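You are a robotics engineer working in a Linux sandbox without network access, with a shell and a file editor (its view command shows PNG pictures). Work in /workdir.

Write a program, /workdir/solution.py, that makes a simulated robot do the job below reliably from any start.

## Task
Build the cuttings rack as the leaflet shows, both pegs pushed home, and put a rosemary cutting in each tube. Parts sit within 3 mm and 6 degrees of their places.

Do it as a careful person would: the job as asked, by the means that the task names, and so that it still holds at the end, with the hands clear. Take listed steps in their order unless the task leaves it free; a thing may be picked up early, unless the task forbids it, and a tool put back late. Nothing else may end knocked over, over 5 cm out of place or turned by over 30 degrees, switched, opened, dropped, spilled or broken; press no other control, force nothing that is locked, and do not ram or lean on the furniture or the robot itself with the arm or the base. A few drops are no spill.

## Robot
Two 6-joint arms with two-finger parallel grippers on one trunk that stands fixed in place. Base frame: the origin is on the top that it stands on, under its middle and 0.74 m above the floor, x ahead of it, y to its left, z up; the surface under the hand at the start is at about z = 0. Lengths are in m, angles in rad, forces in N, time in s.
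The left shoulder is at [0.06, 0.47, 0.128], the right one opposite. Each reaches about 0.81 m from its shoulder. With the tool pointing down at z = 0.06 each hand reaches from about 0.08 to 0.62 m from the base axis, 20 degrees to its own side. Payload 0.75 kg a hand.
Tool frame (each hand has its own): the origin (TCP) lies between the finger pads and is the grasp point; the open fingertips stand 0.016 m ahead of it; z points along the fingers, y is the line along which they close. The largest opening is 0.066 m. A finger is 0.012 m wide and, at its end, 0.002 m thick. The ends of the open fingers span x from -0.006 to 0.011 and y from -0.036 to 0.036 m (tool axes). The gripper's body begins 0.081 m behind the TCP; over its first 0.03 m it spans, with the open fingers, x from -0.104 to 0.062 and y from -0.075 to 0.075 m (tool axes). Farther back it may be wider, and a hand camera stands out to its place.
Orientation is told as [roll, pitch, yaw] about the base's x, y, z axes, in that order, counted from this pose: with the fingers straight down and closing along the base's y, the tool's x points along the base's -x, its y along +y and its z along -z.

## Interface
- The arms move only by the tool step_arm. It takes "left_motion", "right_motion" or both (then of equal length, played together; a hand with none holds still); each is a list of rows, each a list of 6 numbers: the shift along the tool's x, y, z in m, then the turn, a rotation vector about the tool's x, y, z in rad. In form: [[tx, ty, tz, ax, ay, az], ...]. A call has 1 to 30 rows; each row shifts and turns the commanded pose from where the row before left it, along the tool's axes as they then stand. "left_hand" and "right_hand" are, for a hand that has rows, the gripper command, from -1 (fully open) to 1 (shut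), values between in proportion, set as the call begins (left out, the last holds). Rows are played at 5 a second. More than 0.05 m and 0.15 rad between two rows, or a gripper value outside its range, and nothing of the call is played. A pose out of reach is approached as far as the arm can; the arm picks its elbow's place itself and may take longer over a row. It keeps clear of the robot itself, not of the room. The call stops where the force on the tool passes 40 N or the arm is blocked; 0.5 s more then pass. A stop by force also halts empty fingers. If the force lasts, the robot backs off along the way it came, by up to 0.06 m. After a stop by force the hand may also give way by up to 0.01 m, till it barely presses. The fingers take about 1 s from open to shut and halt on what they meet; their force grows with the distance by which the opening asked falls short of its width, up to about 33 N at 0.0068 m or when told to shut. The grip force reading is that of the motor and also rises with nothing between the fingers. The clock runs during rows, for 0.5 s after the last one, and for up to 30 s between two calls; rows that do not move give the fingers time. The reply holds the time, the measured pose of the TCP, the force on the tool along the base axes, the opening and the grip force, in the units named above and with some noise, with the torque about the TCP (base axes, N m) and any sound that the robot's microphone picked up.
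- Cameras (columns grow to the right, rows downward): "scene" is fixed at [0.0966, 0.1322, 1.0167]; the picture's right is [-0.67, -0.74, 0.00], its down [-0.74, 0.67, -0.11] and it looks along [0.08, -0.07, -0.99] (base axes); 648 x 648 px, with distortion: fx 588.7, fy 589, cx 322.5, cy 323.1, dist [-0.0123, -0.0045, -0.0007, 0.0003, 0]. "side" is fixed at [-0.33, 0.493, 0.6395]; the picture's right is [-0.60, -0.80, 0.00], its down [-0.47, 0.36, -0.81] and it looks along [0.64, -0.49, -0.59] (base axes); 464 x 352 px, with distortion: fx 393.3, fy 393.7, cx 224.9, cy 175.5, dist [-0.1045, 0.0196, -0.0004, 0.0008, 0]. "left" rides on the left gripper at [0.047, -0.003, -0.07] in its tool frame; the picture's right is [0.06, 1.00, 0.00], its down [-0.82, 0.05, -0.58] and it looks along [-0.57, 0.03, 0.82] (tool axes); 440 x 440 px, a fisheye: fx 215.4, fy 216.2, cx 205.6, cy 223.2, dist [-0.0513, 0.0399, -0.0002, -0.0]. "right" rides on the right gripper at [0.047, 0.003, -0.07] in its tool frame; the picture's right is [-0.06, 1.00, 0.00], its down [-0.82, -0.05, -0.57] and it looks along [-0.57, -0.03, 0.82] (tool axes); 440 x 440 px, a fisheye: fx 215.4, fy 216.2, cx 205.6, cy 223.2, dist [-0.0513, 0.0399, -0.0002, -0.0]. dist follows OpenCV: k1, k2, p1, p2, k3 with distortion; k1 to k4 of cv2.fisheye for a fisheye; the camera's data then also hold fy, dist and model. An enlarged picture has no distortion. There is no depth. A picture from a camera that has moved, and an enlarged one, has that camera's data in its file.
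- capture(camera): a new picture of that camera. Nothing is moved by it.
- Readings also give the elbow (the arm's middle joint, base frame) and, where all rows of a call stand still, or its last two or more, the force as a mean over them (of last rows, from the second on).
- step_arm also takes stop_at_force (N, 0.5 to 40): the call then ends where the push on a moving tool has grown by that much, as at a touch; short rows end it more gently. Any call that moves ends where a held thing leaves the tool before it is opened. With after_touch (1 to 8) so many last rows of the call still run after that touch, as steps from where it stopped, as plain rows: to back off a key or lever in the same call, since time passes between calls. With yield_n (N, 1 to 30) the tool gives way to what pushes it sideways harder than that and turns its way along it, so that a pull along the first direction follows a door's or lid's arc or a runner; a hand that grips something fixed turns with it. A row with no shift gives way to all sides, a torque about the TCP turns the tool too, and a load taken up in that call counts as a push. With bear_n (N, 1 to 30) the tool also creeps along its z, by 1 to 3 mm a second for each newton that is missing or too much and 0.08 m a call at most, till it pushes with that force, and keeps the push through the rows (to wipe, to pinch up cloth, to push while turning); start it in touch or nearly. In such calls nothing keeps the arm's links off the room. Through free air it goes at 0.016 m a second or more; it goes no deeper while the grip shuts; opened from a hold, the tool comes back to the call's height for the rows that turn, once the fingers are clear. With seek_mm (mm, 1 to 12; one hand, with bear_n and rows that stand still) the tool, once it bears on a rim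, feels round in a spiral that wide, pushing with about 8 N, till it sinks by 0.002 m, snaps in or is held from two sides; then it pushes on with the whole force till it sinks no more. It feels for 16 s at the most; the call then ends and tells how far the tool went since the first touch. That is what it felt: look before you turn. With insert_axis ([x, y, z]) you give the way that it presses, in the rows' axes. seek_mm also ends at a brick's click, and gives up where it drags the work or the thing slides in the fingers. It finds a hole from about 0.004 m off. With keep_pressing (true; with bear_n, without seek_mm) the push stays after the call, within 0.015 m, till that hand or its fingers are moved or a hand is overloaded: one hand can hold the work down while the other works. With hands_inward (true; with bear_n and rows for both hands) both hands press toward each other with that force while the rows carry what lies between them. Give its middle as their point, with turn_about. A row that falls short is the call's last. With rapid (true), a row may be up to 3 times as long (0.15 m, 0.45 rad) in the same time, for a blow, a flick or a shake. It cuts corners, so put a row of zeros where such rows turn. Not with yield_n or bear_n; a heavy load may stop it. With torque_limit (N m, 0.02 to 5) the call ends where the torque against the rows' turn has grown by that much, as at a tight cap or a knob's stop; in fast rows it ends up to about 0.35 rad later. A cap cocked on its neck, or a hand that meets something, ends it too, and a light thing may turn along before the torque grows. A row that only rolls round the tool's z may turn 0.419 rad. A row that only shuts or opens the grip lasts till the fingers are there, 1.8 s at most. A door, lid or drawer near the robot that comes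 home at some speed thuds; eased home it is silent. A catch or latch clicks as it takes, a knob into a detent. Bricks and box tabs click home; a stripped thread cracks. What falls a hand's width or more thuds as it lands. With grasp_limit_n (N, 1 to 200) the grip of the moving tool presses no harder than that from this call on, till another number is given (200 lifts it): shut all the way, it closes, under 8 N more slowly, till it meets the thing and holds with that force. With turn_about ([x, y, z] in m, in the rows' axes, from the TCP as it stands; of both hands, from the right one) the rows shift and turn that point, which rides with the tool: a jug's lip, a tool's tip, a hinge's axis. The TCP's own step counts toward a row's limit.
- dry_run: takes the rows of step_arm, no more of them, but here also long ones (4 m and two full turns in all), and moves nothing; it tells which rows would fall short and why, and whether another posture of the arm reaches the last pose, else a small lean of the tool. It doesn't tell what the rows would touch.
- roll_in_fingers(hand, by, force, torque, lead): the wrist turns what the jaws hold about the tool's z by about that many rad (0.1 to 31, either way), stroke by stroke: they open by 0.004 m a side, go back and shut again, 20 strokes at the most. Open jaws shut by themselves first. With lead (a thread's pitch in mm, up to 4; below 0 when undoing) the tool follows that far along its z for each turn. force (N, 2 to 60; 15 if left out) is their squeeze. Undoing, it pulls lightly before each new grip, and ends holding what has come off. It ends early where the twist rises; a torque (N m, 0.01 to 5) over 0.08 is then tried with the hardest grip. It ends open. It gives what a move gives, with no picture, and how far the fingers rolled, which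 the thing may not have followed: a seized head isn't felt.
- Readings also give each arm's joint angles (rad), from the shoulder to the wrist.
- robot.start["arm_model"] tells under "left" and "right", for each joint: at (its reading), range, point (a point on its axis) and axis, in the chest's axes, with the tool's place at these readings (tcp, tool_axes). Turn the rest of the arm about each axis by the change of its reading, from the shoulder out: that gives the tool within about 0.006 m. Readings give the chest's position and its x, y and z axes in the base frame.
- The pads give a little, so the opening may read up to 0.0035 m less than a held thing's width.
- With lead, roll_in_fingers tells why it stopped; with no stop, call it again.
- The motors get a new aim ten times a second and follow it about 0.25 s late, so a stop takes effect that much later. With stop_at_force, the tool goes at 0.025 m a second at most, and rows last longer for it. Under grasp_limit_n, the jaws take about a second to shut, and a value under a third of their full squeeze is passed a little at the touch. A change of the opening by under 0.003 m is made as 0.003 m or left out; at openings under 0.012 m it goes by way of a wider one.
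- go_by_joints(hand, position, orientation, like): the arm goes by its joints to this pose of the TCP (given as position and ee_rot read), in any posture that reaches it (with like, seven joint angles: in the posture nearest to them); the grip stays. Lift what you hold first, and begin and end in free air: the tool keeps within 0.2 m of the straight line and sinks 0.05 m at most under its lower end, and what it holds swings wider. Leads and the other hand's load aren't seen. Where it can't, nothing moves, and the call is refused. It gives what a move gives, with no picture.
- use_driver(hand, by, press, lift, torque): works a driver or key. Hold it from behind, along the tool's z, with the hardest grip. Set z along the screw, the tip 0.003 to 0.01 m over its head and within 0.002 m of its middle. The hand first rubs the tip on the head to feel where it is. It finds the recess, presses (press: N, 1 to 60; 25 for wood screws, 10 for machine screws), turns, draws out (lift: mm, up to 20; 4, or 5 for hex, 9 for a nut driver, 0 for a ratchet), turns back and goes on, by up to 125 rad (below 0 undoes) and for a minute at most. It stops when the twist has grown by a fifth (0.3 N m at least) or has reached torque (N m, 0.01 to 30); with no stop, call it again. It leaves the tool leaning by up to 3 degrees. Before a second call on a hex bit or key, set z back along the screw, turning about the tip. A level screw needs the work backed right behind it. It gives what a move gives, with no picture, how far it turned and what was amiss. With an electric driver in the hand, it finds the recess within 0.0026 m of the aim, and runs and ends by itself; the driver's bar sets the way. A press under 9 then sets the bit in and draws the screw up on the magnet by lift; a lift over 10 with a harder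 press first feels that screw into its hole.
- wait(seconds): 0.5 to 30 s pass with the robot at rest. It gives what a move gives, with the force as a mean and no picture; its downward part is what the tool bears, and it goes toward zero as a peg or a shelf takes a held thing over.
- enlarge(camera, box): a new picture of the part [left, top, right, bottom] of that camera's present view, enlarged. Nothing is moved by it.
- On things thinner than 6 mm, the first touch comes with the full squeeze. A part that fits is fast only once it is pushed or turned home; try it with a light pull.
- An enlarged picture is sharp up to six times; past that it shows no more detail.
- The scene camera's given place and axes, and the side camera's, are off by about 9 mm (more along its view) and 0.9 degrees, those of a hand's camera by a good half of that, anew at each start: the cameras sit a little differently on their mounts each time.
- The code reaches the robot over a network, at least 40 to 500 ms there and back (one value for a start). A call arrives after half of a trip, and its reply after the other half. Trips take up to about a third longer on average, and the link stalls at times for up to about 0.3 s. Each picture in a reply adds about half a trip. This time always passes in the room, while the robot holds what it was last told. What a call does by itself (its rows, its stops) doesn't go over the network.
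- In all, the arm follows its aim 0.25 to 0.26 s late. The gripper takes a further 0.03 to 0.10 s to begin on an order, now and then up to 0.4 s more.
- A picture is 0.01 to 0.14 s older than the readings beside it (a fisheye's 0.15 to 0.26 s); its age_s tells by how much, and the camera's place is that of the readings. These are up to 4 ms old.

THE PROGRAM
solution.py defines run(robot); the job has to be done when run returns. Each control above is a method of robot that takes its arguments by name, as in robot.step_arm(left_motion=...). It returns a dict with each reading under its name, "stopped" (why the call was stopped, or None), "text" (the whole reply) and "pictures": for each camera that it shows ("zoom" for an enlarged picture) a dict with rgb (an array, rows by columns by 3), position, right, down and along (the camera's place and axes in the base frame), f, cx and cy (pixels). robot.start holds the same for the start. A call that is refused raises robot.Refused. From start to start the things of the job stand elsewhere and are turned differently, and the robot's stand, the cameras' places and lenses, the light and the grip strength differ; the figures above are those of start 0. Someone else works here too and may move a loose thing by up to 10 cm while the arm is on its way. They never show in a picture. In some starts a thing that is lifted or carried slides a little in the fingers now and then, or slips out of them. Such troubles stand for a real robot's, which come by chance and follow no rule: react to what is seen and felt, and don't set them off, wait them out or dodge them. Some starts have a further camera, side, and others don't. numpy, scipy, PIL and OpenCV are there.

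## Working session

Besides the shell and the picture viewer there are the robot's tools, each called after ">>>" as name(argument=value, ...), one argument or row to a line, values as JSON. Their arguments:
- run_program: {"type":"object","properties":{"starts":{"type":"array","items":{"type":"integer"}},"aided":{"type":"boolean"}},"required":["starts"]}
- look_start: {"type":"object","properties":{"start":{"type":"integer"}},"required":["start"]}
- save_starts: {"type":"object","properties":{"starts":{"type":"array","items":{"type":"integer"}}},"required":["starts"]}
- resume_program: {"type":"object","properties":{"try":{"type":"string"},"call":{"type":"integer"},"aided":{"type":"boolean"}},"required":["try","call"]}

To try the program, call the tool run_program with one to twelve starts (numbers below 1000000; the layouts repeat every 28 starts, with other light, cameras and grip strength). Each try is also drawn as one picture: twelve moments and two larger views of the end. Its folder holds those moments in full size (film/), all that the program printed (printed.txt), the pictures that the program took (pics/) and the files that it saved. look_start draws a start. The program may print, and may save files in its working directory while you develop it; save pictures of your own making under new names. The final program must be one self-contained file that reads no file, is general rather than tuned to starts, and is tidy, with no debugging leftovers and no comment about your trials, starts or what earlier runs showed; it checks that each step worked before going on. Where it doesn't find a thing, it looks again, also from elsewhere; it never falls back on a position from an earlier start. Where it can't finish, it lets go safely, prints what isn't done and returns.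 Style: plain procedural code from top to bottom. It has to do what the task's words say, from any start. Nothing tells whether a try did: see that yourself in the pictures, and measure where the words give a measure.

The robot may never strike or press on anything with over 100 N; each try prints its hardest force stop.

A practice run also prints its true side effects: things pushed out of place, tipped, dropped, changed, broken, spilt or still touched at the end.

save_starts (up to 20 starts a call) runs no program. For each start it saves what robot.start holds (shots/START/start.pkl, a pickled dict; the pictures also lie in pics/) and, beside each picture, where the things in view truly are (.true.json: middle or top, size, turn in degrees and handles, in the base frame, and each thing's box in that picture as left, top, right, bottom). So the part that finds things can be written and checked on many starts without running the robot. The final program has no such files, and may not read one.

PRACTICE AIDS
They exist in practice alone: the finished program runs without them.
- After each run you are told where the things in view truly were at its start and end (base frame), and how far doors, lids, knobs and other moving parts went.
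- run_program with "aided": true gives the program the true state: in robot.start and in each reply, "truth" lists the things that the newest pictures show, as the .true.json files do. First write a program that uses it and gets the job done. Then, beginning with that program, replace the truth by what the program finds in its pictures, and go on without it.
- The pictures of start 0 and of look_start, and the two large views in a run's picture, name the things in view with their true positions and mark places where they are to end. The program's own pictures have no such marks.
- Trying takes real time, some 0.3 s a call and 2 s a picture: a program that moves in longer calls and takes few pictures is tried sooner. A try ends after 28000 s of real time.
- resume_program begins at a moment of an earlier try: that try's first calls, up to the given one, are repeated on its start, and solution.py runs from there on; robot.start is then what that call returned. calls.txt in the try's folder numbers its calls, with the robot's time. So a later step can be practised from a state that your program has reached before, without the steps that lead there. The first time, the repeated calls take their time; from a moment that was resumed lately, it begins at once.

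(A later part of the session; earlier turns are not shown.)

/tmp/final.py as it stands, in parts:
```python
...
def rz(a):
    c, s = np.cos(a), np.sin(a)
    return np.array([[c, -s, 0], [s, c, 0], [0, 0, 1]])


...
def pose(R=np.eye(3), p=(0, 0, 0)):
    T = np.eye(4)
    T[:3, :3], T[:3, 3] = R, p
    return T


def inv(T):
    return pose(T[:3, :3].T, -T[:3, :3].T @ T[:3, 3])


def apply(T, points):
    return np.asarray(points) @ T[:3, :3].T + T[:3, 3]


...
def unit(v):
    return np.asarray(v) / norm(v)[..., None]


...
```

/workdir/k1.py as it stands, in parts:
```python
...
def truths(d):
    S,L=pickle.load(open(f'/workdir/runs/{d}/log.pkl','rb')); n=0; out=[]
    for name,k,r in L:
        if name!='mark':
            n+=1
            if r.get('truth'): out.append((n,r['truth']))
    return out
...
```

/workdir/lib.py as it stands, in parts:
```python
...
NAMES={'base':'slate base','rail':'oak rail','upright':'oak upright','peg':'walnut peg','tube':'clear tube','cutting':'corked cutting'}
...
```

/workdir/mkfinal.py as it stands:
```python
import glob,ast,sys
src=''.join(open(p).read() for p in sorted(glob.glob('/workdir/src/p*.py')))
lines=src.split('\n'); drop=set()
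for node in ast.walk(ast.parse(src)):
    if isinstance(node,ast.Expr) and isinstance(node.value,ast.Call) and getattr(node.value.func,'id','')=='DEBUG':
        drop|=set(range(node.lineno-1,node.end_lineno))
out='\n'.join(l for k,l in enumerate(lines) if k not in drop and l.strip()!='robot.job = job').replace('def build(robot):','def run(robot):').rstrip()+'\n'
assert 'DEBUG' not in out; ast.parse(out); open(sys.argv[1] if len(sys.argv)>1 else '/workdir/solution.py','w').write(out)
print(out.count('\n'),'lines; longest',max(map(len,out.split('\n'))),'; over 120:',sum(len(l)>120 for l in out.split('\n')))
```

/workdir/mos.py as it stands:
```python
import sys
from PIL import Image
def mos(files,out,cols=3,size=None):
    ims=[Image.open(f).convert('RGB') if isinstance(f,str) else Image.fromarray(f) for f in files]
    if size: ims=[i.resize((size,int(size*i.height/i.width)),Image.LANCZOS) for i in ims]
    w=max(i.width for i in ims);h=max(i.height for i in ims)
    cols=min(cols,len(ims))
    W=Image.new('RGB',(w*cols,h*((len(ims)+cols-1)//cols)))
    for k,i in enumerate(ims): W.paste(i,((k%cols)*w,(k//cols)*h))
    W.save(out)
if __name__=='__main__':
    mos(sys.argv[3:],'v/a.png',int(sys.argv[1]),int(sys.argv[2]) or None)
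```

```bash
cd /workdir && cat src/p9_handling.py; cat chk.py; cat dev/rec.py
```

```text
# ---------------------------------------------------------------- measuring from the hand

def held_pose(arm):
    return tool_pose(arm) @ arm.in_tool


def in_hand(job):
    return [(arm.held.shape, held_pose(arm)) for arm in job.arms if arm.held]


def look_down(job, point, distance, radius=None):
    """A picture of a point from above, taken by a free hand, from another side each time; with a radius, enlarged."""
    found = vantage(job, point, distance)
    if found is None:
        return None
    set_fingers(job, found[0], WIDEST)
    travel(job, *found)
    return hand_picture(job, found[0], point, radius)


def looks_down(job, count, point, distance, radius=None):
    return [pic for _ in range(count) if (pic := look_down(job, point, distance, radius))]


def mouth_found(job, tube):
    """Gives a lying tube back once enlarged pictures of both its ends have told which is the open one."""
    pics = [pic for end in apply(tube.pose, [0 * UP, 0.125 * UP]) for pic in looks_down(job, 3, end, 0.18, 0.04)]
    ways = tube.pose, tube.pose @ pose(rx(np.pi), 0.125 * UP)
    scores = [[appraise(job, [pic], "tube", T, doubt(0.0015, 0.0015, 0.005, 0.005), [tube])[0] for pic in pics] for T in ways]
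    DEBUG('press', 'mouth', np.round(scores, 2).tolist(), tube.pose)
    tube.pose = ways[np.sum(scores, 1).argmax()]
    return tube


def look_over(job, part):
    """Looks at a loose part and at the room round it from two more sides."""
    pics = looks_down(job, 2, middle_of(part.shape, part.pose), 0.25)
    map_clutter(job, pics)
    if pics and appraise(job, pics, part.kind, part.pose, doubt(0.004, 0.001, 0.02, 0.1), [part])[0] < TO_SEE[part.kind]:
        part.state = "lost"
        raise Setback(f"the {part.kind} is not where it seemed to be")


def look_at(job, arm, part, across):
    """Measures a loose part from the hand."""
    spread = doubt(across, 0.001, 0.006 if part.kind == "rail" else 0.025, min(0.15, across / size_of(part.shape)))
    score, T = appraise(job, [hand_picture(job, arm)], part.kind, part.pose, spread, [part])
    DEBUG('look', part.kind, score, (T - part.pose)[:3, 3] * 1000, np.degrees(rotvec(T[:3, :3] @ part.pose[:3, :3].T)))
    if score < 0.8 * TO_FIND[part.kind]:
        part.state = "lost"
        raise Setback(f"the {part.kind} is not where it was")
    moved, part.pose = norm((T - part.pose)[:3, 3]), T
    if moved > 0.01:
        raise Setback(f"the {part.kind} has moved")


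def slipped_out(arm):
    return arm.opening < min(arm.hold.width - 0.006, 0.012)


def grip_fit(job, arm, pic, swing, shift, turn):
    """Fits the held part, swung about the pads by an angle. Gives how well it fits, and its pose in the tool."""
    tool, pad = tool_pose(arm, pic.q), pose(p=arm.hold.pad)
    T = tool @ pad @ pose(ry(swing)) @ inv(pad) @ arm.in_tool
    spread = np.array([shift, 0.0007, shift, 0.015, turn * (0.4 if arm.held.kind == "rail" else 1), 0.015])
    fit = fit_things([pic], [(arm.held.shape, T)], solids(job), spread, tool @ pad)
    return fit.support * min(1, fit.count / 60), inv(tool) @ fit.change @ T


def measure_grip(job, arm, pic, may_have_swung=False):
    """Measures how the held part sits in the fingers. Tells whether the picture shows it."""
    if slipped_out(arm):
        raise Setback(f"the {arm.held.kind} has slipped out of the fingers")
    fits = [(0.0, *grip_fit(job, arm, pic, 0, 0.0015, 0.04)), (0.03, *grip_fit(job, arm, pic, 0, 0.007, 0.2))]
    if may_have_swung and max(fit[1] for fit in fits) < 0.62:
        fits += [(0.13, *grip_fit(job, arm, pic, swing, 0.004, 0.12)) for swing in np.arange(-1.5, 1.6, 0.25)]
    score, in_tool = max(((score - handicap, T) for handicap, score, T in fits), key=lambda fit: fit[0])
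    DEBUG('grip', arm.held.kind, [round(float(f[1]), 2) for f in fits], (in_tool @ inv(arm.in_tool) @ pose(p=arm.hold.pad))[:3, 3] * 1000 - arm.hold.pad * 1000, np.degrees(rotvec((in_tool @ inv(arm.in_tool))[:3, :3])))
    if score > TO_SEE[arm.held.kind]:
        arm.in_tool = in_tool
    return score > TO_SEE[arm.held.kind]


def check_grip(job, arm, pic):
    if not measure_grip(job, arm, pic, True):
        raise Setback(f"the {arm.held.kind} is not in the fingers as it was")


def move_rack(job, T):
    """Notes a new pose of the base, and of the parts that are set in it."""
    job.base.pose = T
    for spot in job.places:
        if spot.part:
            spot.part.pose = T @ spot.pose


def measure_rack(job, pic):
    """Measures where the rack stands now. Tells whether the picture shows it about where it was."""
    move_rack(job, pose(rz(heading(job.base.pose)), job.base.pose[:3, 3] * [1, 1, 0]))
    firm = [job.base] + [spot.part for spot in job.places[:3] if spot.part]
    fit = fit_things([pic], [(part.shape, part.pose) for part in firm], solids(job, firm) + in_hand(job),
                     doubt(0.003, 0.0015, 0.002, 0.02))
    DEBUG('rack', fit.support, fit.count, fit.x * [3, 3, 1.5, 0.11, 0.11, 1.1])
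    if fit.support > 0.42:
        move_rack(job, fit.change @ job.base.pose)
    return fit.support > 0.42


def measure_seat(job, pic, spot):
    """How well a picture shows a part in or over its place, and that part's pose counted from the place."""
    goal, fits = job.base.pose @ spot.pose, []
    for height in {"tube": (0, 0.007, 0.014, 0.088), "rail": (0, 0.008, 0.017, 0.035)}.get(spot.kind, (0, 0.006, 0.012)):
        spread = doubt(0.002, 0.002, 0.015, 0.015)
        score, T = appraise(job, [pic], spot.kind, goal @ pose(p=UP * height), spread, [spot.part])
        fits.append((score - 0.04 * (height > 0), inv(goal) @ T))
    DEBUG('seat', spot.kind, [round(float(f[0]), 2) for f in fits], max(fits, key=lambda fit: fit[0])[1], np.degrees(rotvec(max(fits, key=lambda fit: fit[0])[1][:3, :3])))
    return max(fits, key=lambda fit: fit[0])


def check_seats(job, spots, pic=None):
    """Checks that parts sit in their places, but for those that later parts hold. One that shows wrong from several
    sides, and right from none, is given up."""
    doubtful = [(spot, []) for k, spot in enumerate(job.places) if spot.part and any(spot is other for other in spots)
                and not any(later.part and joined(spot, later) for later in job.places[k + 1:])]
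    for _ in range(5 + len(doubtful) // 2):
        spot, misses = min(doubtful, key=lambda case: len(case[1]), default=(None, None))
        if spot is None or len(misses) >= 3:
            break
        pic = pic or look_down(job, middle_of(spot.part.shape, spot.part.pose), 0.22)
        for spot, misses in doubtful if pic and measure_rack(job, pic) else ():
            score, off = measure_seat(job, pic, spot)
            if (score > TO_SEE[spot.kind] and norm(off[:2, 3]) < 0.003 and angle(off[:3, 2], UP) < 0.09
                    and abs(off[2, 3]) < (0.015 if spot.kind == "peg" else 0.0025)):
                doubtful = [case for case in doubtful if case[0] is not spot]
            elif len(visible_edges(pic, pic.camera, spot.part.shape, spot.part.pose, solids(job, [spot.part]))[0]) > 50:
                misses.append((score, off))
        pic = None
    wrong = [(spot, *max(misses, key=lambda miss: miss[0])) for spot, misses in doubtful if len(misses) >= 2]
    for spot, score, off in wrong:
        spot.part.state = "loose" if score > 1.25 * TO_SEE[spot.kind] else "lost"
        spot.part.pose, spot.part = job.base.pose @ spot.pose @ off, None
    if wrong:
        raise Setback(f"a {wrong[0][0].kind} does not sit in its place")
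    if any(not misses for _, misses in doubtful):
        raise Setback("the rack is not to be seen where it was")


# ---------------------------------------------------------------- handling

SQUEEZE = {"upright": 30, "rail": 30, "peg": 30, "tube": 14, "cutting": 10}
TIPS = {"upright": [(0, 0, 0)], "rail": [(x * MM, 0, 0) for x in SLOTS], "peg": [(0, 0, -0.052)], "tube": [(0, 0, 0)],
        "cutting": [(0, 0, -0.01)]}
# The way in, in mm above the seat. Each run of stages begins over an edge on which the part may catch.
RUNS = {"upright": [(19, 13, 9, 3)], "rail": [(40, 34, 30), (30, 24, 20), (20, 13), (13, 7, 3)],
        "peg": [(47, 42, 37, 33), (33, 29, 25, 20), (20, 15, 10, 6, 3)],
        "tube": [(95, 89, 85), (85, 74, 55, 35, 25, 19), (19, 13, 7), (7, 3)], "cutting": [(13, 7, 3)]}


def pick_up(job, choice):
    """Looks at the chosen part from near by, grips it, lifts it and checks that it came along."""
    arm, hold, part = choice.arm, choice.hold, choice.pick.parts[0]
    part.pose = choice.pick.pose
    job.tried.append((middle_of(part.shape, part.pose), arm.name, hold))
    set_fingers(job, arm, WIDEST)
    travel(job, arm, joints_for(arm, backed(part.pose @ inv(hold.in_tool), LOOK_BACK)))
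    look_at(job, arm, part, 0.004)
    set_fingers(job, arm, choice.pick.opening)
    slide(job, arm, backed(part.pose @ inv(hold.in_tool), 0.03))
    look_at(job, arm, part, 0.0015)
    for back in (0.018, 0.008, 0.0):
        slide(job, arm, backed(part.pose @ inv(hold.in_tool), back))
    miss = apply(inv(tool_pose(arm)) @ part.pose @ inv(hold.in_tool), hold.pad) - hold.pad
    DEBUG('arrive', miss * 1000)
    if norm(miss) > 0.005:
        raise Setback(f"the fingers did not get round the {part.kind}")
    set_fingers(job, arm, 0.0, grasp_limit_n=SQUEEZE[part.kind])
    DEBUG('closed', arm.opening * 1000)
    if not hold.width - 0.006 < arm.opening < hold.width + 0.004:
        part.state = "lost" if arm.opening < 0.002 else "loose"
        set_fingers(job, arm, choice.pick.opening)
        raise Setback(f"the fingers did not close on the {part.kind}")
    arm.held, arm.hold, arm.in_tool, arm.goes, part.state = part, hold, shifted(hold.in_tool, miss * [1, 0, 1]), 0, "held"
    slide(job, arm, shifted(tool_pose(arm), way_out(job, part.kind, part.pose)))
    check_grip(job, arm, hand_picture(job, arm))


def let_go(job, arm, opening):
    """Opens the fingers without a jerk and draws the hand back."""
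    arm.held.pose = held_pose(arm)
    drive(job, arm, [arm.q])
    set_fingers(job, arm, opening)
    arm.held.state, arm.held = "loose", None
    slide(job, arm, backed(tool_pose(arm), LOOK_BACK))
    set_fingers(job, arm, WIDEST)


def lay_down(job, arm, goals):
    """Puts the held part down at the best of the goals and looks where it has come to rest."""
    part, put = arm.held, cheapest(job, arm, puts(goals, TURNS[arm.held.kind], arm.in_tool), arm.hold, 60.0)
    if put.pose is None:
        raise Setback(f"the {part.kind} cannot be put down from this grip")
    travel(job, arm, joints_for(arm, shifted(put.pose, way_out(job, part.kind, put.pose)) @ inv(arm.in_tool)))
    measure_grip(job, arm, hand_picture(job, arm))
    for height in (0.015, 0.006, 0.0):
        slide(job, arm, shifted(put.pose, height * UP) @ inv(arm.in_tool))
    let_go(job, arm, put.opening)
    part.pose = put.pose
    look_at(job, arm, part, 0.004)


def put_aside(job, arm):
    """Frees a hand: its part goes on the table, lying or standing, or else back to where it was taken from."""
    part = arm.held
    lay_down(job, arm, resting_goals(job, part.kind) + [(part.pose, way_out(job, part.kind, part.pose), 10.0)])


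def take_aim(job, arm, spot, local):
    """Measures the held part, the rack and the parts that are to take it. Gives the pose where it is to end."""
    pic = hand_picture(job, arm)
    check_grip(job, arm, pic)
    if not measure_rack(job, pic):
        raise Setback("the rack is not where it was")
    goal = job.base.pose @ local
    takers = [other.part for other in job.places if other.kind == spot.into and joined(spot, other)]
    if not takers:
        return goal
    fit = fit_things([pic], [(part.shape, part.pose) for part in takers], solids(job, takers) + in_hand(job),
                     doubt(0.001, 0.0005, 0.003, 0.004), pose(p=apply(goal, TIPS[spot.kind]).mean(0)))
    DEBUG('taker', fit.support, fit.count, fit.x * [1, 1, 0.5, 0.17, 0.17, 0.23])
    return fit.change @ goal if fit.support > TO_SEE[spot.into] else goal


def given_way(job, kind, goal, height):
    """Where a place is while its part goes in: the uprights lean away from a peg, as far as their play lets them."""
    pivot, lean = job.base.pose @ pose(p=(0, 0.023, 0.024)), 0.06 * np.clip((0.038 - height) / 0.011, 0, 1)
    return pivot @ pose(rx(-lean)) @ inv(pivot) @ goal if kind == "peg" else goal


def progress(job, arm, goal, height):
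    """How far the held part lags behind a height over its place, and by how much its tips miss sideways."""
    tips = np.array(TIPS[arm.held.kind])
    off = apply(inv(given_way(job, arm.held.kind, goal, height)) @ held_pose(arm), tips) - tips
    return off[:, 2].max() - height, norm(off[:, :2]).max()


def bring(job, arm, goal, height, touching=False):
    """Takes the held part to a height over its place. Gives its progress."""
    target = given_way(job, arm.held.kind, goal, height) @ pose(p=UP * height)
    slide(job, arm, target @ inv(arm.in_tool), 0.3 if touching else 0.4, touching)
    DEBUG('bring', height * 1000, 'T' if touching else 'F', (inv(target) @ held_pose(arm))[:3, 3] * 1000, np.array(progress(job, arm, goal, height)) * 1000, job.robot.last[arm.name + '_force'] @ goal[:3, :3])
    return progress(job, arm, goal, height)


def line_up(job, arm, goal, height):
    """Comes to a height over the place from a little higher, anew until the held part is well in line."""
    for again in range(4):
        for above in (0.009, 0.004, 0.0)[not again:]:
            lag, miss = bring(job, arm, goal, height + above)
            if lag > 0.006:
                arm.bias = np.zeros(6)
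                raise Setback(f"the {arm.held.kind} has met something short of its place")
        if miss < 0.001 + 0.0002 * again:
            return


def aside(kind, catches):
    """Where a part is tried after catching: ever farther round its place. A tube is leaned, as the rail holds its middle."""
    way, top = np.sqrt(catches) * rz(2.4 * catches)[:, 0], pose(p=0.13 * UP)
    return top @ pose(rot(np.cross(way * [0.01, 0.006, 0], UP))) @ inv(top) if kind == "tube" else pose(p=0.00045 * way)


def feed(job, arm, spot, local):
    """Feeds the held part in by short stages, which bounds the push. Where it catches, it is tried a little aside.

    A tube that catches is drawn right out, as it may have turned in the fingers and the rail hides its end.
    """
    goal, runs, step, catches, anew = take_aim(job, arm, spot, local), RUNS[spot.kind], 0, 0, True
    while step < len(runs):
        top, *stages = np.array(runs[step]) * MM
        if anew:
            lag, _ = bring(job, arm, goal @ aside(spot.kind, catches), top + 0.009, catches > 0)
            if catches == 10 or (lag > 0.008 and spot.kind == "cutting" and not catches):
                raise Setback(f"the {spot.kind} does not go in")
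            goal = take_aim(job, arm, spot, local) if top > spot.mouth else goal
            line_up(job, arm, goal @ aside(spot.kind, catches), top)
        for stage in stages:
            if bring(job, arm, goal @ aside(spot.kind, catches), stage, True)[0] > 0.0035:
                break
        measure_grip(job, arm, hand_picture(job, arm))
        anew = progress(job, arm, goal, stages[-1])[0] > 0.0028
        if anew:
            DEBUG('caught', spot.kind, progress(job, arm, goal, 0)[0] * 1000)
            step, catches = 0 if spot.kind == "tube" else step, catches + 1
        else:
            step, catches = step + 1, catches if spot.kind == "tube" else 0
    return goal


def set_in(job, arm, spot):
    """Takes the held part to its place, feeds it in, presses it home, lets it go and checks its seat."""
    part, put = arm.held, cheapest(job, arm, puts([goal_of(job, spot)], TURNS[spot.kind], arm.in_tool), arm.hold, 60.0)
    arm.goes, spot.begun = arm.goes + 1, True
    if put.pose is None:
        raise Setback(f"the {spot.kind} cannot be set in from this grip")
    local = inv(job.base.pose) @ put.pose
    travel(job, arm, joints_for(arm, put.pose @ pose(p=UP * (spot.depth + HOVER)) @ inv(arm.in_tool)))
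    goal = feed(job, arm, spot, local)
    for depth in (0.002, 0.005):
        bring(job, arm, goal, -depth, True)
        measure_grip(job, arm, hand_picture(job, arm))
        if progress(job, arm, goal, 0.0)[0] < 0.0007:
            break
    if spot.kind == "peg":
        slide(job, arm, goal @ inv(arm.in_tool), 0.1, True)
    let_go(job, arm, put.opening)
    part.state, part.pose, spot.part = "set", goal, part
    check_seats(job, [spot], hand_picture(job, arm))


def press_home(job, spot):
    """Looks how far a peg stands out, and pushes it home with the shut fingers. Tells whether that was needed."""
    near = goal_of(job, spot)[0] @ pose(p=0.008 * UP)
    options = [(cheapest(job, arm, puts([(near, near[:3, 2] * 0.012, hold.cost)], 16, hold.in_tool), hold, 40.0), arm, hold)
               for hold in PRESSES for arm in job.arms]
    put, arm, hold = min(options, key=lambda option: option[0].cost)
    DEBUG('press', arm.name, put.cost, [k for k, h in enumerate(PRESSES) if h is hold])
    if put.pose is None:
        raise Setback("no hand gets at a peg's head")
    local = inv(job.base.pose) @ put.pose @ pose(p=-0.008 * UP)

    def tool_at(height):
        return job.base.pose @ local @ pose(p=UP * height) @ inv(hold.in_tool)

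    set_fingers(job, arm, WIDEST)
    travel(job, arm, joints_for(arm, backed(tool_at(0.008), LOOK_BACK)))
    for pushes in range(5):
        pic = hand_picture(job, arm)
        score, off = measure_seat(job, pic, spot) if measure_rack(job, pic) else (0.0, None)
        if score < TO_SEE["peg"]:
            raise Setback("a peg is not to be seen in its place")
        if off[2, 3] < 0.001 + 0.00025 * pushes:
            return pushes > 0
        set_fingers(job, arm, 0.0, grasp_limit_n=10)
        for height in (0.012, 0.006, 0.003):
            slide(job, arm, tool_at(off[2, 3] + height))
        for height in (off[2, 3] / 2, -0.0015 * (pushes + 1), 0.004):
            slide(job, arm, tool_at(height), 0.1, True)
            DEBUG('push', height * 1000, (inv(tool_at(0) @ hold.in_tool) @ tool_pose(arm) @ hold.in_tool)[:3, 3] * 1000)
        slide(job, arm, backed(tool_at(0.008), LOOK_BACK))
        set_fingers(job, arm, WIDEST)
    raise Setback("a peg does not go home")


def secure_pegs(job):
    """Pushes both pegs home, and looks again, as a push on one may shake the other."""
    for _ in range(3):
        if not any([press_home(job, spot) for spot in job.places if spot.kind == "peg"]):
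            return


from k1 import *
import os
def check(d):
    tr=truths(d)[-1][1]; by=lambda k:[t for t in tr if t['name']==NAMES[k]]
    b=by('base')[0]; out=[]
    best=None
    for flip in (0,180):
        B=pose(rz(np.radians(b['yaw']+flip)),np.array(b['centre'])*[1,1,0]); res={}
        for s in rack_places():
            want=middle_of(SHAPES[s.kind],B@s.pose)
            c=min(by(s.kind),key=lambda t:norm(t['centre']-want),default=None)
            res.setdefault(s.kind,[]).append((norm(c['centre']-want)*1000,c['tilt']) if c else (99,99))
        tot=sum(e for v in res.values() for e,_ in v)
        if best is None or tot<best[0]: best=(tot,flip,res)
    print(d,'flip',best[1],' '.join('%s %.1f/%s'%(k,max(e for e,_ in v),max(t if k!='peg' else min(t%90,90-t%90) for _,t in v)) for k,v in best[2].items()))
if __name__=='__main__':
  for d in sorted(os.listdir('runs')):
    if d.startswith(sys.argv[1]) and os.path.exists(f'runs/{d}/log.pkl'): check(d)


# ---- development recorder (not part of the final program)
import pickle, time, traceback, copy
np.set_printoptions(precision=2, suppress=True, linewidth=200)
class Recorder:
    def __init__(s, robot): s.r=robot; s.start=robot.start; s.Refused=robot.Refused; s.log=[]; s.time=0; s.job=None; s.n=0; s.last=robot.start
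    def __getattr__(s, name):
        def call(**kw):
            r=getattr(s.r,name)(**kw); d=dict(r); d['pictures']={k:{a:b for a,b in v.items() if a!='rgb'} for k,v in (r.get('pictures') or {}).items()}; s.log.append((name,kw,d)); s.n+=1
            if 'left_position' in r: s.time=r['time']; s.last=r
            return r
        return call
    def dump(s): pickle.dump((dict(s.start),s.log),open('log.pkl','wb'))
REC=[]; LINES=[]
def fmt(v):
    if isinstance(v,(float,np.floating)): return '%.2f'%v
    if isinstance(v,np.ndarray) and v.shape==(4,4): return str(v[:3,3]*1000)
    return str(v)
def DEBUG(*a):
    a=tuple(str(x) if isinstance(x,Exception) else x for x in a)
    r=REC[0]; LINES.append('%d t%.0f '%(r.n,r.time)+' '.join(map(fmt,a)))
    if a[0] in('look','grip','rack','seat','plan','setback','findrack','press'):
        j=r.job; r.log.append(('mark',a,copy.deepcopy(dict(parts=[(p.kind,p.state,p.pose) for p in j.parts],arms=[{k:(v.kind if k=='held' and v else v) for k,v in vars(m).items()} for m in j.arms]))))
def run(robot):
    robot=Recorder(robot); REC.append(robot); t0=time.time()
    try: build(robot)
    except Exception: LINES.append(traceback.format_exc()); print(traceback.format_exc()[-300:])
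    try: robot.capture(camera='scene')
    except Exception: pass
    open('debug.txt','w').write('\n'.join(LINES)+'\n'); robot.dump(); print('t',robot.time,round(time.time()-t0))
    j=robot.job; j.robot=None; pickle.dump(j,open('job.pkl','wb'))
```

```bash
cd /workdir && ls runs | grep ^030; cat k1.py | head -40; d=$(ls runs | grep ^030 | grep 67); ls runs/$d; grep -n -E "press|push|seat peg|setback" runs/$d/debug.txt | tail -40
```

```text
030_start57
030_start60
030_start62
030_start64
030_start67
030_start68
030_start69
030_start70
030_start71
030_start72
030_start74
030_start78
from lib import *
def truths(d):
    S,L=pickle.load(open(f'/workdir/runs/{d}/log.pkl','rb')); n=0; out=[]
    for name,k,r in L:
        if name!='mark':
            n+=1
            if r.get('truth'): out.append((n,r['truth']))
    return out
if __name__=='__main__':
  for d,kind in (('027_start65','tube'),('027_start56','tube'),('027_start58','tube'),('027_start59','upright'),('027_start61','upright'),('027_start63','upright')):
    print(d,[(t['centre'],t['tilt'],t['yaw']) for t in truths(d)[-1][1] if t['name']==NAMES[kind]])
calls.txt
debug.txt
film
film.png
job.pkl
log.pkl
pics
printed.txt
solution.py
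119:126 t322 setback the right arm was stopped: stopped in row 6 (right hand): the held thing left the tool; the commanded pose is now the measured one
217:239 t578 seat peg [0.56, 0.44, 0.43] [-0.45 -1.09  0.32] [ 0.3   0.17 -0.04]
286:310 t712 seat peg [0.58, 0.44, 0.32] [-1.07 -1.65  0.79] [ 0.2  -0.51 -0.08]
287:310 t712 press left 0.05 [0]
289:313 t717 seat peg [0.64, 0.47, 0.38] [-0.79 -2.38 -0.07] [ 0.58 -0.77 -0.09]
290:313 t717 press right 0.04 [0]
292:319 t737 seat peg [0.65, 0.59, 0.49] [-1.03 -2.38  3.78] [ 0.34 -0.    0.19]
293:324 t751 push 1.89 [ 0.01 -0.73  2.52]
294:325 t753 push -1.50 [-0.57 -1.44 -1.1 ]
295:326 t755 push 4.00 [-0.72 -0.03  3.32]
297:329 t759 seat peg [0.65, 0.51, 0.36] [-0.32 -1.61  0.25] [0.24 0.09 0.07]
298:329 t759 press left 0.05 [0]
300:335 t780 seat peg [0.68, 0.52, 0.37] [-0.85 -2.11  0.24] [ 0.57 -0.71 -0.1 ]
301:335 t780 press right 0.04 [0]
303:341 t800 seat peg [0.65, 0.51, 0.38] [-0.25 -1.24  0.42] [0.24 0.09 0.13]
673:790 t1640 seat peg [0.61, 0.48, 0.41] [-1.58 -0.79  1.04] [ 0.16 -0.04 -0.19]
674:790 t1640 seat peg [0.68, 0.55, 0.54] [-0.78 -1.27  0.74] [ 0.26 -0.17  0.15]
679:790 t1640 press left 0.05 [0]
681:793 t1651 seat peg [0.66, 0.55, 0.32] [-0.79 -2.16  0.51] [ 0.37 -0.44 -0.12]
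682:793 t1651 press right 0.04 [0]
684:799 t1672 seat peg [0.69, 0.6, 0.35] [-0.32 -1.37  0.96] [0.28 0.15 0.19]
```

```bash
cd /workdir && cat > m1.py <<'E'
from k1 import *
import os
for d in sorted(os.listdir('runs')):
    if d.startswith('030') and os.path.exists(f'runs/{d}/log.pkl'):
        tr=truths(d)[-1][1]; by=lambda k:[t for t in tr if t['name']==NAMES[k]]
        b=by('base')[0]; u=by('upright'); r=by('rail')[0]
        tubes=np.array([t['centre'] for t in by('tube')])
        ax=unit(np.array(u[0]['centre'])-u[1]['centre']); ax[2]=0
        B=pose(rz(np.radians(b['yaw'])),np.array(b['centre'])*[1,1,0])
        print(d,'base',b['centre'],b['yaw'],'rail',(apply(inv(B),r['centre'])*1000).round(1),r['yaw'])
        for k in('upright','peg'):
            print('   ',k,[(apply(inv(B),t['centre'])*1000).round(1).tolist()+[t['tilt'],t['yaw']] for t in by(k)])
E
python m1.py
```

```text
030_start57 base [0.275, 0.048, 0.012] 98.0 rail [ 0.  0. 92.] -82.0
    upright [[124.3, 0.7, 65.0, 0, -82.0], [-125.3, -0.6, 65.0, 0, -82.0]]
    peg [[125.5, -12.6, 104.0, 2, 98.0], [-125.1, -13.7, 104.0, 2, 98.0]]
030_start62 base [0.285, 0.108, 0.012] -95.0 rail [-0.1  1.  92. ] -95.0
    upright [[-124.5, 0.2, 65.0, 0, -95.0], [125.4, 0.9, 65.0, 0, -95.0]]
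    peg [[-124.3, -13.9, 104.0, 2, -93.0], [125.5, -12.1, 104.0, 2, -95.0]]
030_start64 base [0.229, 0.037, 0.012] -89.0 rail [ 0.  0. 92.] -89.0
    upright [[-125.0, -0.8, 65.0, 0, -89.0], [125.0, -0.2, 65.0, 0, -89.0]]
    peg [[-125.3, -13.8, 104.0, 2, -89.0], [124.8, -13.2, 104.0, 2, -89.0]]
030_start67 base [0.202, 0.036, 0.012] -90.0 rail [ 0. -1. 92.] -90.0
    upright [[-125.0, -2.0, 65.0, 0, -90.0], [125.0, 1.0, 65.0, 0, -90.0]]
    peg [[-125.0, -16.0, 104.0, 2, -90.0], [125.0, -13.0, 104.0, 2, -90.0]]
030_start69 base [0.196, -0.013, 0.012] 70.0 rail [ 0.6  1.3 92. ] -110.0
    upright [[124.7, -0.4, 65.0, 0, -110.0], [-125.0, 1.3, 65.0, 0, 69.0]]
    peg [[125.3, -14.0, 104.0, 2, 70.0], [-125.2, -12.6, 104.0, 2, 68.0]]
030_start71 base [0.165, 0.076, 0.012] -106.0 rail [-0.3  1.  92. ] -106.0
    upright [[-125.3, 1.5, 65.0, 0, -106.0], [125.0, -0.6, 65.0, 0, 74.0]]
    peg [[-125.3, -13.0, 104.0, 2, -106.0], [124.7, -14.2, 104.0, 2, -107.0]]
030_start72 base [0.168, 0.006, 0.012] 111.0 rail [ 0.4  0.9 92. ] -69.0
    upright [[124.8, 1.4, 65.0, 0, 111.0], [-125.4, -0.1, 65.0, 0, -69.0]]
    peg [[124.8, -12.6, 104.0, 2, 111.0], [-125.0, -13.1, 104.0, 2, 111.0]]
030_start74 base [0.214, 0.038, 0.012] -93.0 rail [-0.1  1.  92. ] -93.0
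    upright [[-125.2, 0.4, 65.0, 0, -93.0], [125.1, 0.6, 65.0, 0, -93.0]]
    peg [[-124.5, -12.5, 104.0, 2, -93.0], [124.8, -12.5, 104.0, 2, -93.0]]
030_start78 base [0.139, 0.192, 0.012] 75.0 rail [-0.  0. 92.] -105.0
    upright [[-125.4, 0.6, 65.0, 0, -105.0], [125.4, -0.6, 65.0, 0, 75.0]]
    peg [[125.9, -13.9, 104.0, 2, 75.0], [-125.0, -12.8, 104.0, 2, 75.0]]
```

```bash
cd /workdir && for d in runs/030*; do [ -f $d/debug.txt ] && { echo -n "$d: "; grep -E "seat peg|push " $d/debug.txt | sed -E 's/.*push.*/P/; s/.*seat peg \[[^]]*\] \[ *[-0-9.]+ +[-0-9.]+ +([-0-9.]+) *\].*/\1/' | tr '\n' ' '; echo; }; done; python mkfinal.py /tmp/f.py; python -m pyflakes /tmp/f.py 2>&1 | head; awk 'length>120{print FILENAME": "FNR": "length}' src/*.py | wc -l; for f in src/*.py; do awk -v f=$f 'length>120 && !/DEBUG/{print f":"FNR}' $f; done | tr '\n' ' '
```

```text
runs/030_start57: 0.43 0.84 0.86 0.79 0.96 0. 0.05 1.17 P P P 0.27 0.64 0.05 0.68 
runs/030_start62: 0.18 0.44 0.4 6.6 P P P 0.41 0.11 0.55 0.61 0.88 0.41 1.09 P P P 0.51 0.64 0.68 
runs/030_start64: 0.37 0.44 0.58 0.42 0.42 0.09 0.98 0.52 0.96 0.62 
runs/030_start67: 0.32 0.79 -0.07 3.78 P P P 0.25 0.24 0.42 1.04 0.74 0.51 0.96 
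runs/030_start69: 0.75 0.45 0.48 0.59 1.01 0. 1.98 0.48 1.51 P P P 0.43 0.56 0.41 
runs/030_start71: 1.43 1.52 0.45 1.14 P P P 0.27 0.63 0.18 0.59 0.82 0.61 0.38 
runs/030_start72: 0.76 0.58 0.99 0.4 1.32 0. 0.64 1.43 -0.06 1.46 P P P 0.29 0.85 0.57 0.74 
runs/030_start74: 0.44 0.81 0.77 0.6 0.82 0.45 0.98 1.38 P P P 0.4 1.22 P P P 0.66 0.56 0.72 0.41 
runs/030_start78: 1.13 0.54 1.18 P P P 0.46 0.6 0.51 0.5 0.66 0. 0.56 -0.01 0.59 0.73 0. 0.44 0.93 0.12 0.72 0.7 
1887 lines; longest 143 ; over 120: 39
python3.13: No module named pyflakes
43
src/p2_shapes.py:7 src/p2_shapes.py:82 src/p2_shapes.py:84 src/p2_shapes.py:93 src/p2_shapes.py:94 src/p3_pictures.py:65 src/p3_pictures.py:135 src/p3_pictures.py:148 src/p3_pictures.py:189 src/p4_motion.py:34 src/p4_motion.py:46 src/p4_motion.py:55 src/p4_motion.py:109 src/p6_finding.py:179 src/p6_finding.py:245 src/p7_calibrating.py:17 src/p7_calibrating.py:95 src/p7_calibrating.py:110 src/p7_calibrating.py:119 src/p8_planning.py:6 src/p8_planning.py:8 src/p8_planning.py:20 src/p8_planning.py:31 src/p8_planning.py:47 src/p8_planning.py:96 src/p8_planning.py:155 src/p8_planning.py:176 src/p9_handling.py:29 src/p9_handling.py:39 src/p9_handling.py:112 src/p9_handling.py:182 src/p9_handling.py:267 src/p9_handling.py:323 src/pz_main.py:56 src/pz_main.py:75 src/pz_main.py:107 src/pz_main.py:120 src/pz_main.py:131 src/pz_main.py:201 
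```

```bash
cd /workdir && cat ed.py; cat k3.py | head -30; cat lib.py | head -70
```

```text
def sub(f,a,b,n=1):
    f='/workdir/src/'+[g for g in __import__('os').listdir('/workdir/src') if g.startswith(f)][0]
    s=open(f).read(); assert s.count(a)>=1,(f,a); open(f,'w').write(s.replace(a,b) if n==0 else s.replace(a,b,n))
def block(f,a,b,new):
    """replace from the start of text a up to the start of text b (or the end)"""
    f='/workdir/src/'+[g for g in __import__('os').listdir('/workdir/src') if g.startswith(f)][0]
    s=open(f).read(); i=s.index(a); j=s.index(b,i+1) if b else len(s); open(f,'w').write(s[:i]+new+s[j:])
from d6 import *
def last_job(d):
    J=pickle.load(open(f'runs/{d}/job.pkl','rb')); J.tried=[]
    for p in J.parts: p.shape=SHAPES[p.kind]
    return J
if __name__=='__main__':
  for d,kind in (('027_start56','tube'),('027_start59','upright'),('027_start61','upright'),('027_start63','upright')):
    job=last_job(d); job.slack=0.004; spot=[s for s in job.places if s.kind==kind and not s.part][0]
    for p in loose(job,kind):
        print(d,p.pose[:3,3],middle_of(p.shape,p.pose),'z',p.pose[:3,2],'x',p.pose[:3,0],'easiest',easiest_pick(job,p)); why(job,p,SHIFTING_GRIPS[kind],3)
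        sh=plan_shift(job,[p],spot,30); print('  shift',sh.arm and sh.cost, len(resting_goals(job,kind)))
import sys,glob,pickle,time; sys.path.insert(0,'/workdir')
for f in sorted(glob.glob('/workdir/src/p*.py')): exec(compile(open(f).read(),f,'exec'))
from mos import mos
np.set_printoptions(precision=3,suppress=True,linewidth=200)
class Lazy(dict):
    def __missing__(s,k):
        if k=='rgb': return cv2.imread(s['file'])[...,::-1].copy() if s['file'] else np.zeros((440,440,3),np.uint8)
        raise KeyError(k)
def load(d):
    S,L=pickle.load(open(f'/workdir/runs/{d}/log.pkl','rb'))
    P=[(r['pictures'],k) for n,_,r in L if n!='mark' for k in r.get('pictures',{})]
    if P and 'rgb' not in P[0][0][P[0][1]]:
        F=sorted(glob.glob(f'/workdir/runs/{d}/pics/*.png'),key=lambda f:int(f.split('/')[-1].split('_')[0]))[-len(P):]
        for (p,k),f in zip(P,F or [None]*len(P)):
            assert not f or f.endswith(k+'.png'),(f,k); p[k]=Lazy(p[k],file=f)
    return S,L
class Replay:
    def __init__(s,L): s.it=iter([e for e in L if e[0] in('enlarge','capture')])
    def enlarge(s,**k): return next(s.it)[2]
    capture=enlarge
def job_for(S,L):
    job=Record(robot=Replay(L),votes=np.zeros(np.prod(GRID_SIZE)),slack=0.0,tried=[],mast=np.eye(4),places=rack_places(),arms=[make_arm(S,'left',-1),make_arm(S,'right',1)],parts=[],height_doubt=0.01,rng=np.random.default_rng(0),last_seen=np.array([0.3,0,0]),clutter=np.ones(GRID_SIZE),lenses={k:make_picture(v) for k,v in S['pictures'].items()})
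    for a in job.arms: a.parked=True
    return job
def draw(pic,things,others=(),scale=1,im=None):
    if im is None: im=cv2.resize(np.ascontiguousarray(pic.rgb),None,fx=scale,fy=scale,interpolation=cv2.INTER_CUBIC)
    for shape,T in things:
        P,U,N=visible_edges(pic,pic.camera,shape,T,[*others,*[t for t in things if t[1] is not T]])
        if not len(P): continue
        off,st=edge_offsets(Record(pic=pic,pixels=U,normals=N),1.0)
        for u,o,s in zip(U,off,st):
            cv2.circle(im,tuple(int(round(((c+0.5)*scale-0.5)*16)) for c in u),10,(0,255,0) if abs(o)<1 and s>0.12 else (255,0,255),-1,cv2.LINE_AA,4)
    return im
def yaw(T): return np.degrees(np.arctan2(T[1,0],T[0,0]))

NAMES={'base':'slate base','rail':'oak rail','upright':'oak upright','peg':'walnut peg','tube':'clear tube','cutting':'corked cutting'}
def miss(truth,kind,T):
    c=[np.array(t['centre']) for t in truth if t['name']==NAMES.get(kind)]
    if not c: return np.zeros(3)
    d=middle_of(SHAPES[kind],T)-np.array(c); return d[norm(d).argmin()]*1000
def DEBUG(*a): pass
def hand_pics(job,L,zoom=False):
    out={'left':[],'right':[]}
    for n,k,r in L:
        if r and 'left_position' in r: note(job,r)
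        elif r and k.get('camera') in out and (n=='capture' or zoom):
            arm=job.arms[k['camera']=='right']; pic=make_picture(list(r['pictures'].values())[0]); pic.q,pic.opening=arm.q,arm.opening
            out[arm.name].append(seat(arm,pic))
    return out
def first_survey(job,pic):
    for kind in ("leaflet", *PLATES): find(job, pic, kind)
    job.parts = [part for part in job.parts if part.kind in PLATES]
    level_scene_camera(job, pic); job.base = loose(job, "base")[0]; job.base.state = "set"
    for kind in WANTED: find(job, pic, kind)
def states(d,only=None):
    """(call number, tag, state, last hand picture) for each mark"""
    S,L=load(d); n=0; last=None; out=[]; truth=None
    for name,k,r in L:
        if name=='mark':
            pic=None
            if last and (only is None or n in only):
                a=Record(**r['arms'][last[0]=='right']); pic=make_picture(last[1]); pic.q,pic.opening=last[2] if last[2] is not None else a.q,a.opening; seat(a,pic)
            out.append(Record(n=n,tag=k,state=r,pic=pic,arm=pic and a,truth=truth))
        else:
            n+=1
            if r.get('truth'): truth=r['truth']
            if k.get('camera') in('left','right'): last=(k['camera'],list(r['pictures'].values())[0],None)
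    return out
def things_of(m):
    T=[(SHAPES[k],P) for k,s,P in m.state['parts'] if s in('loose','set')]
```

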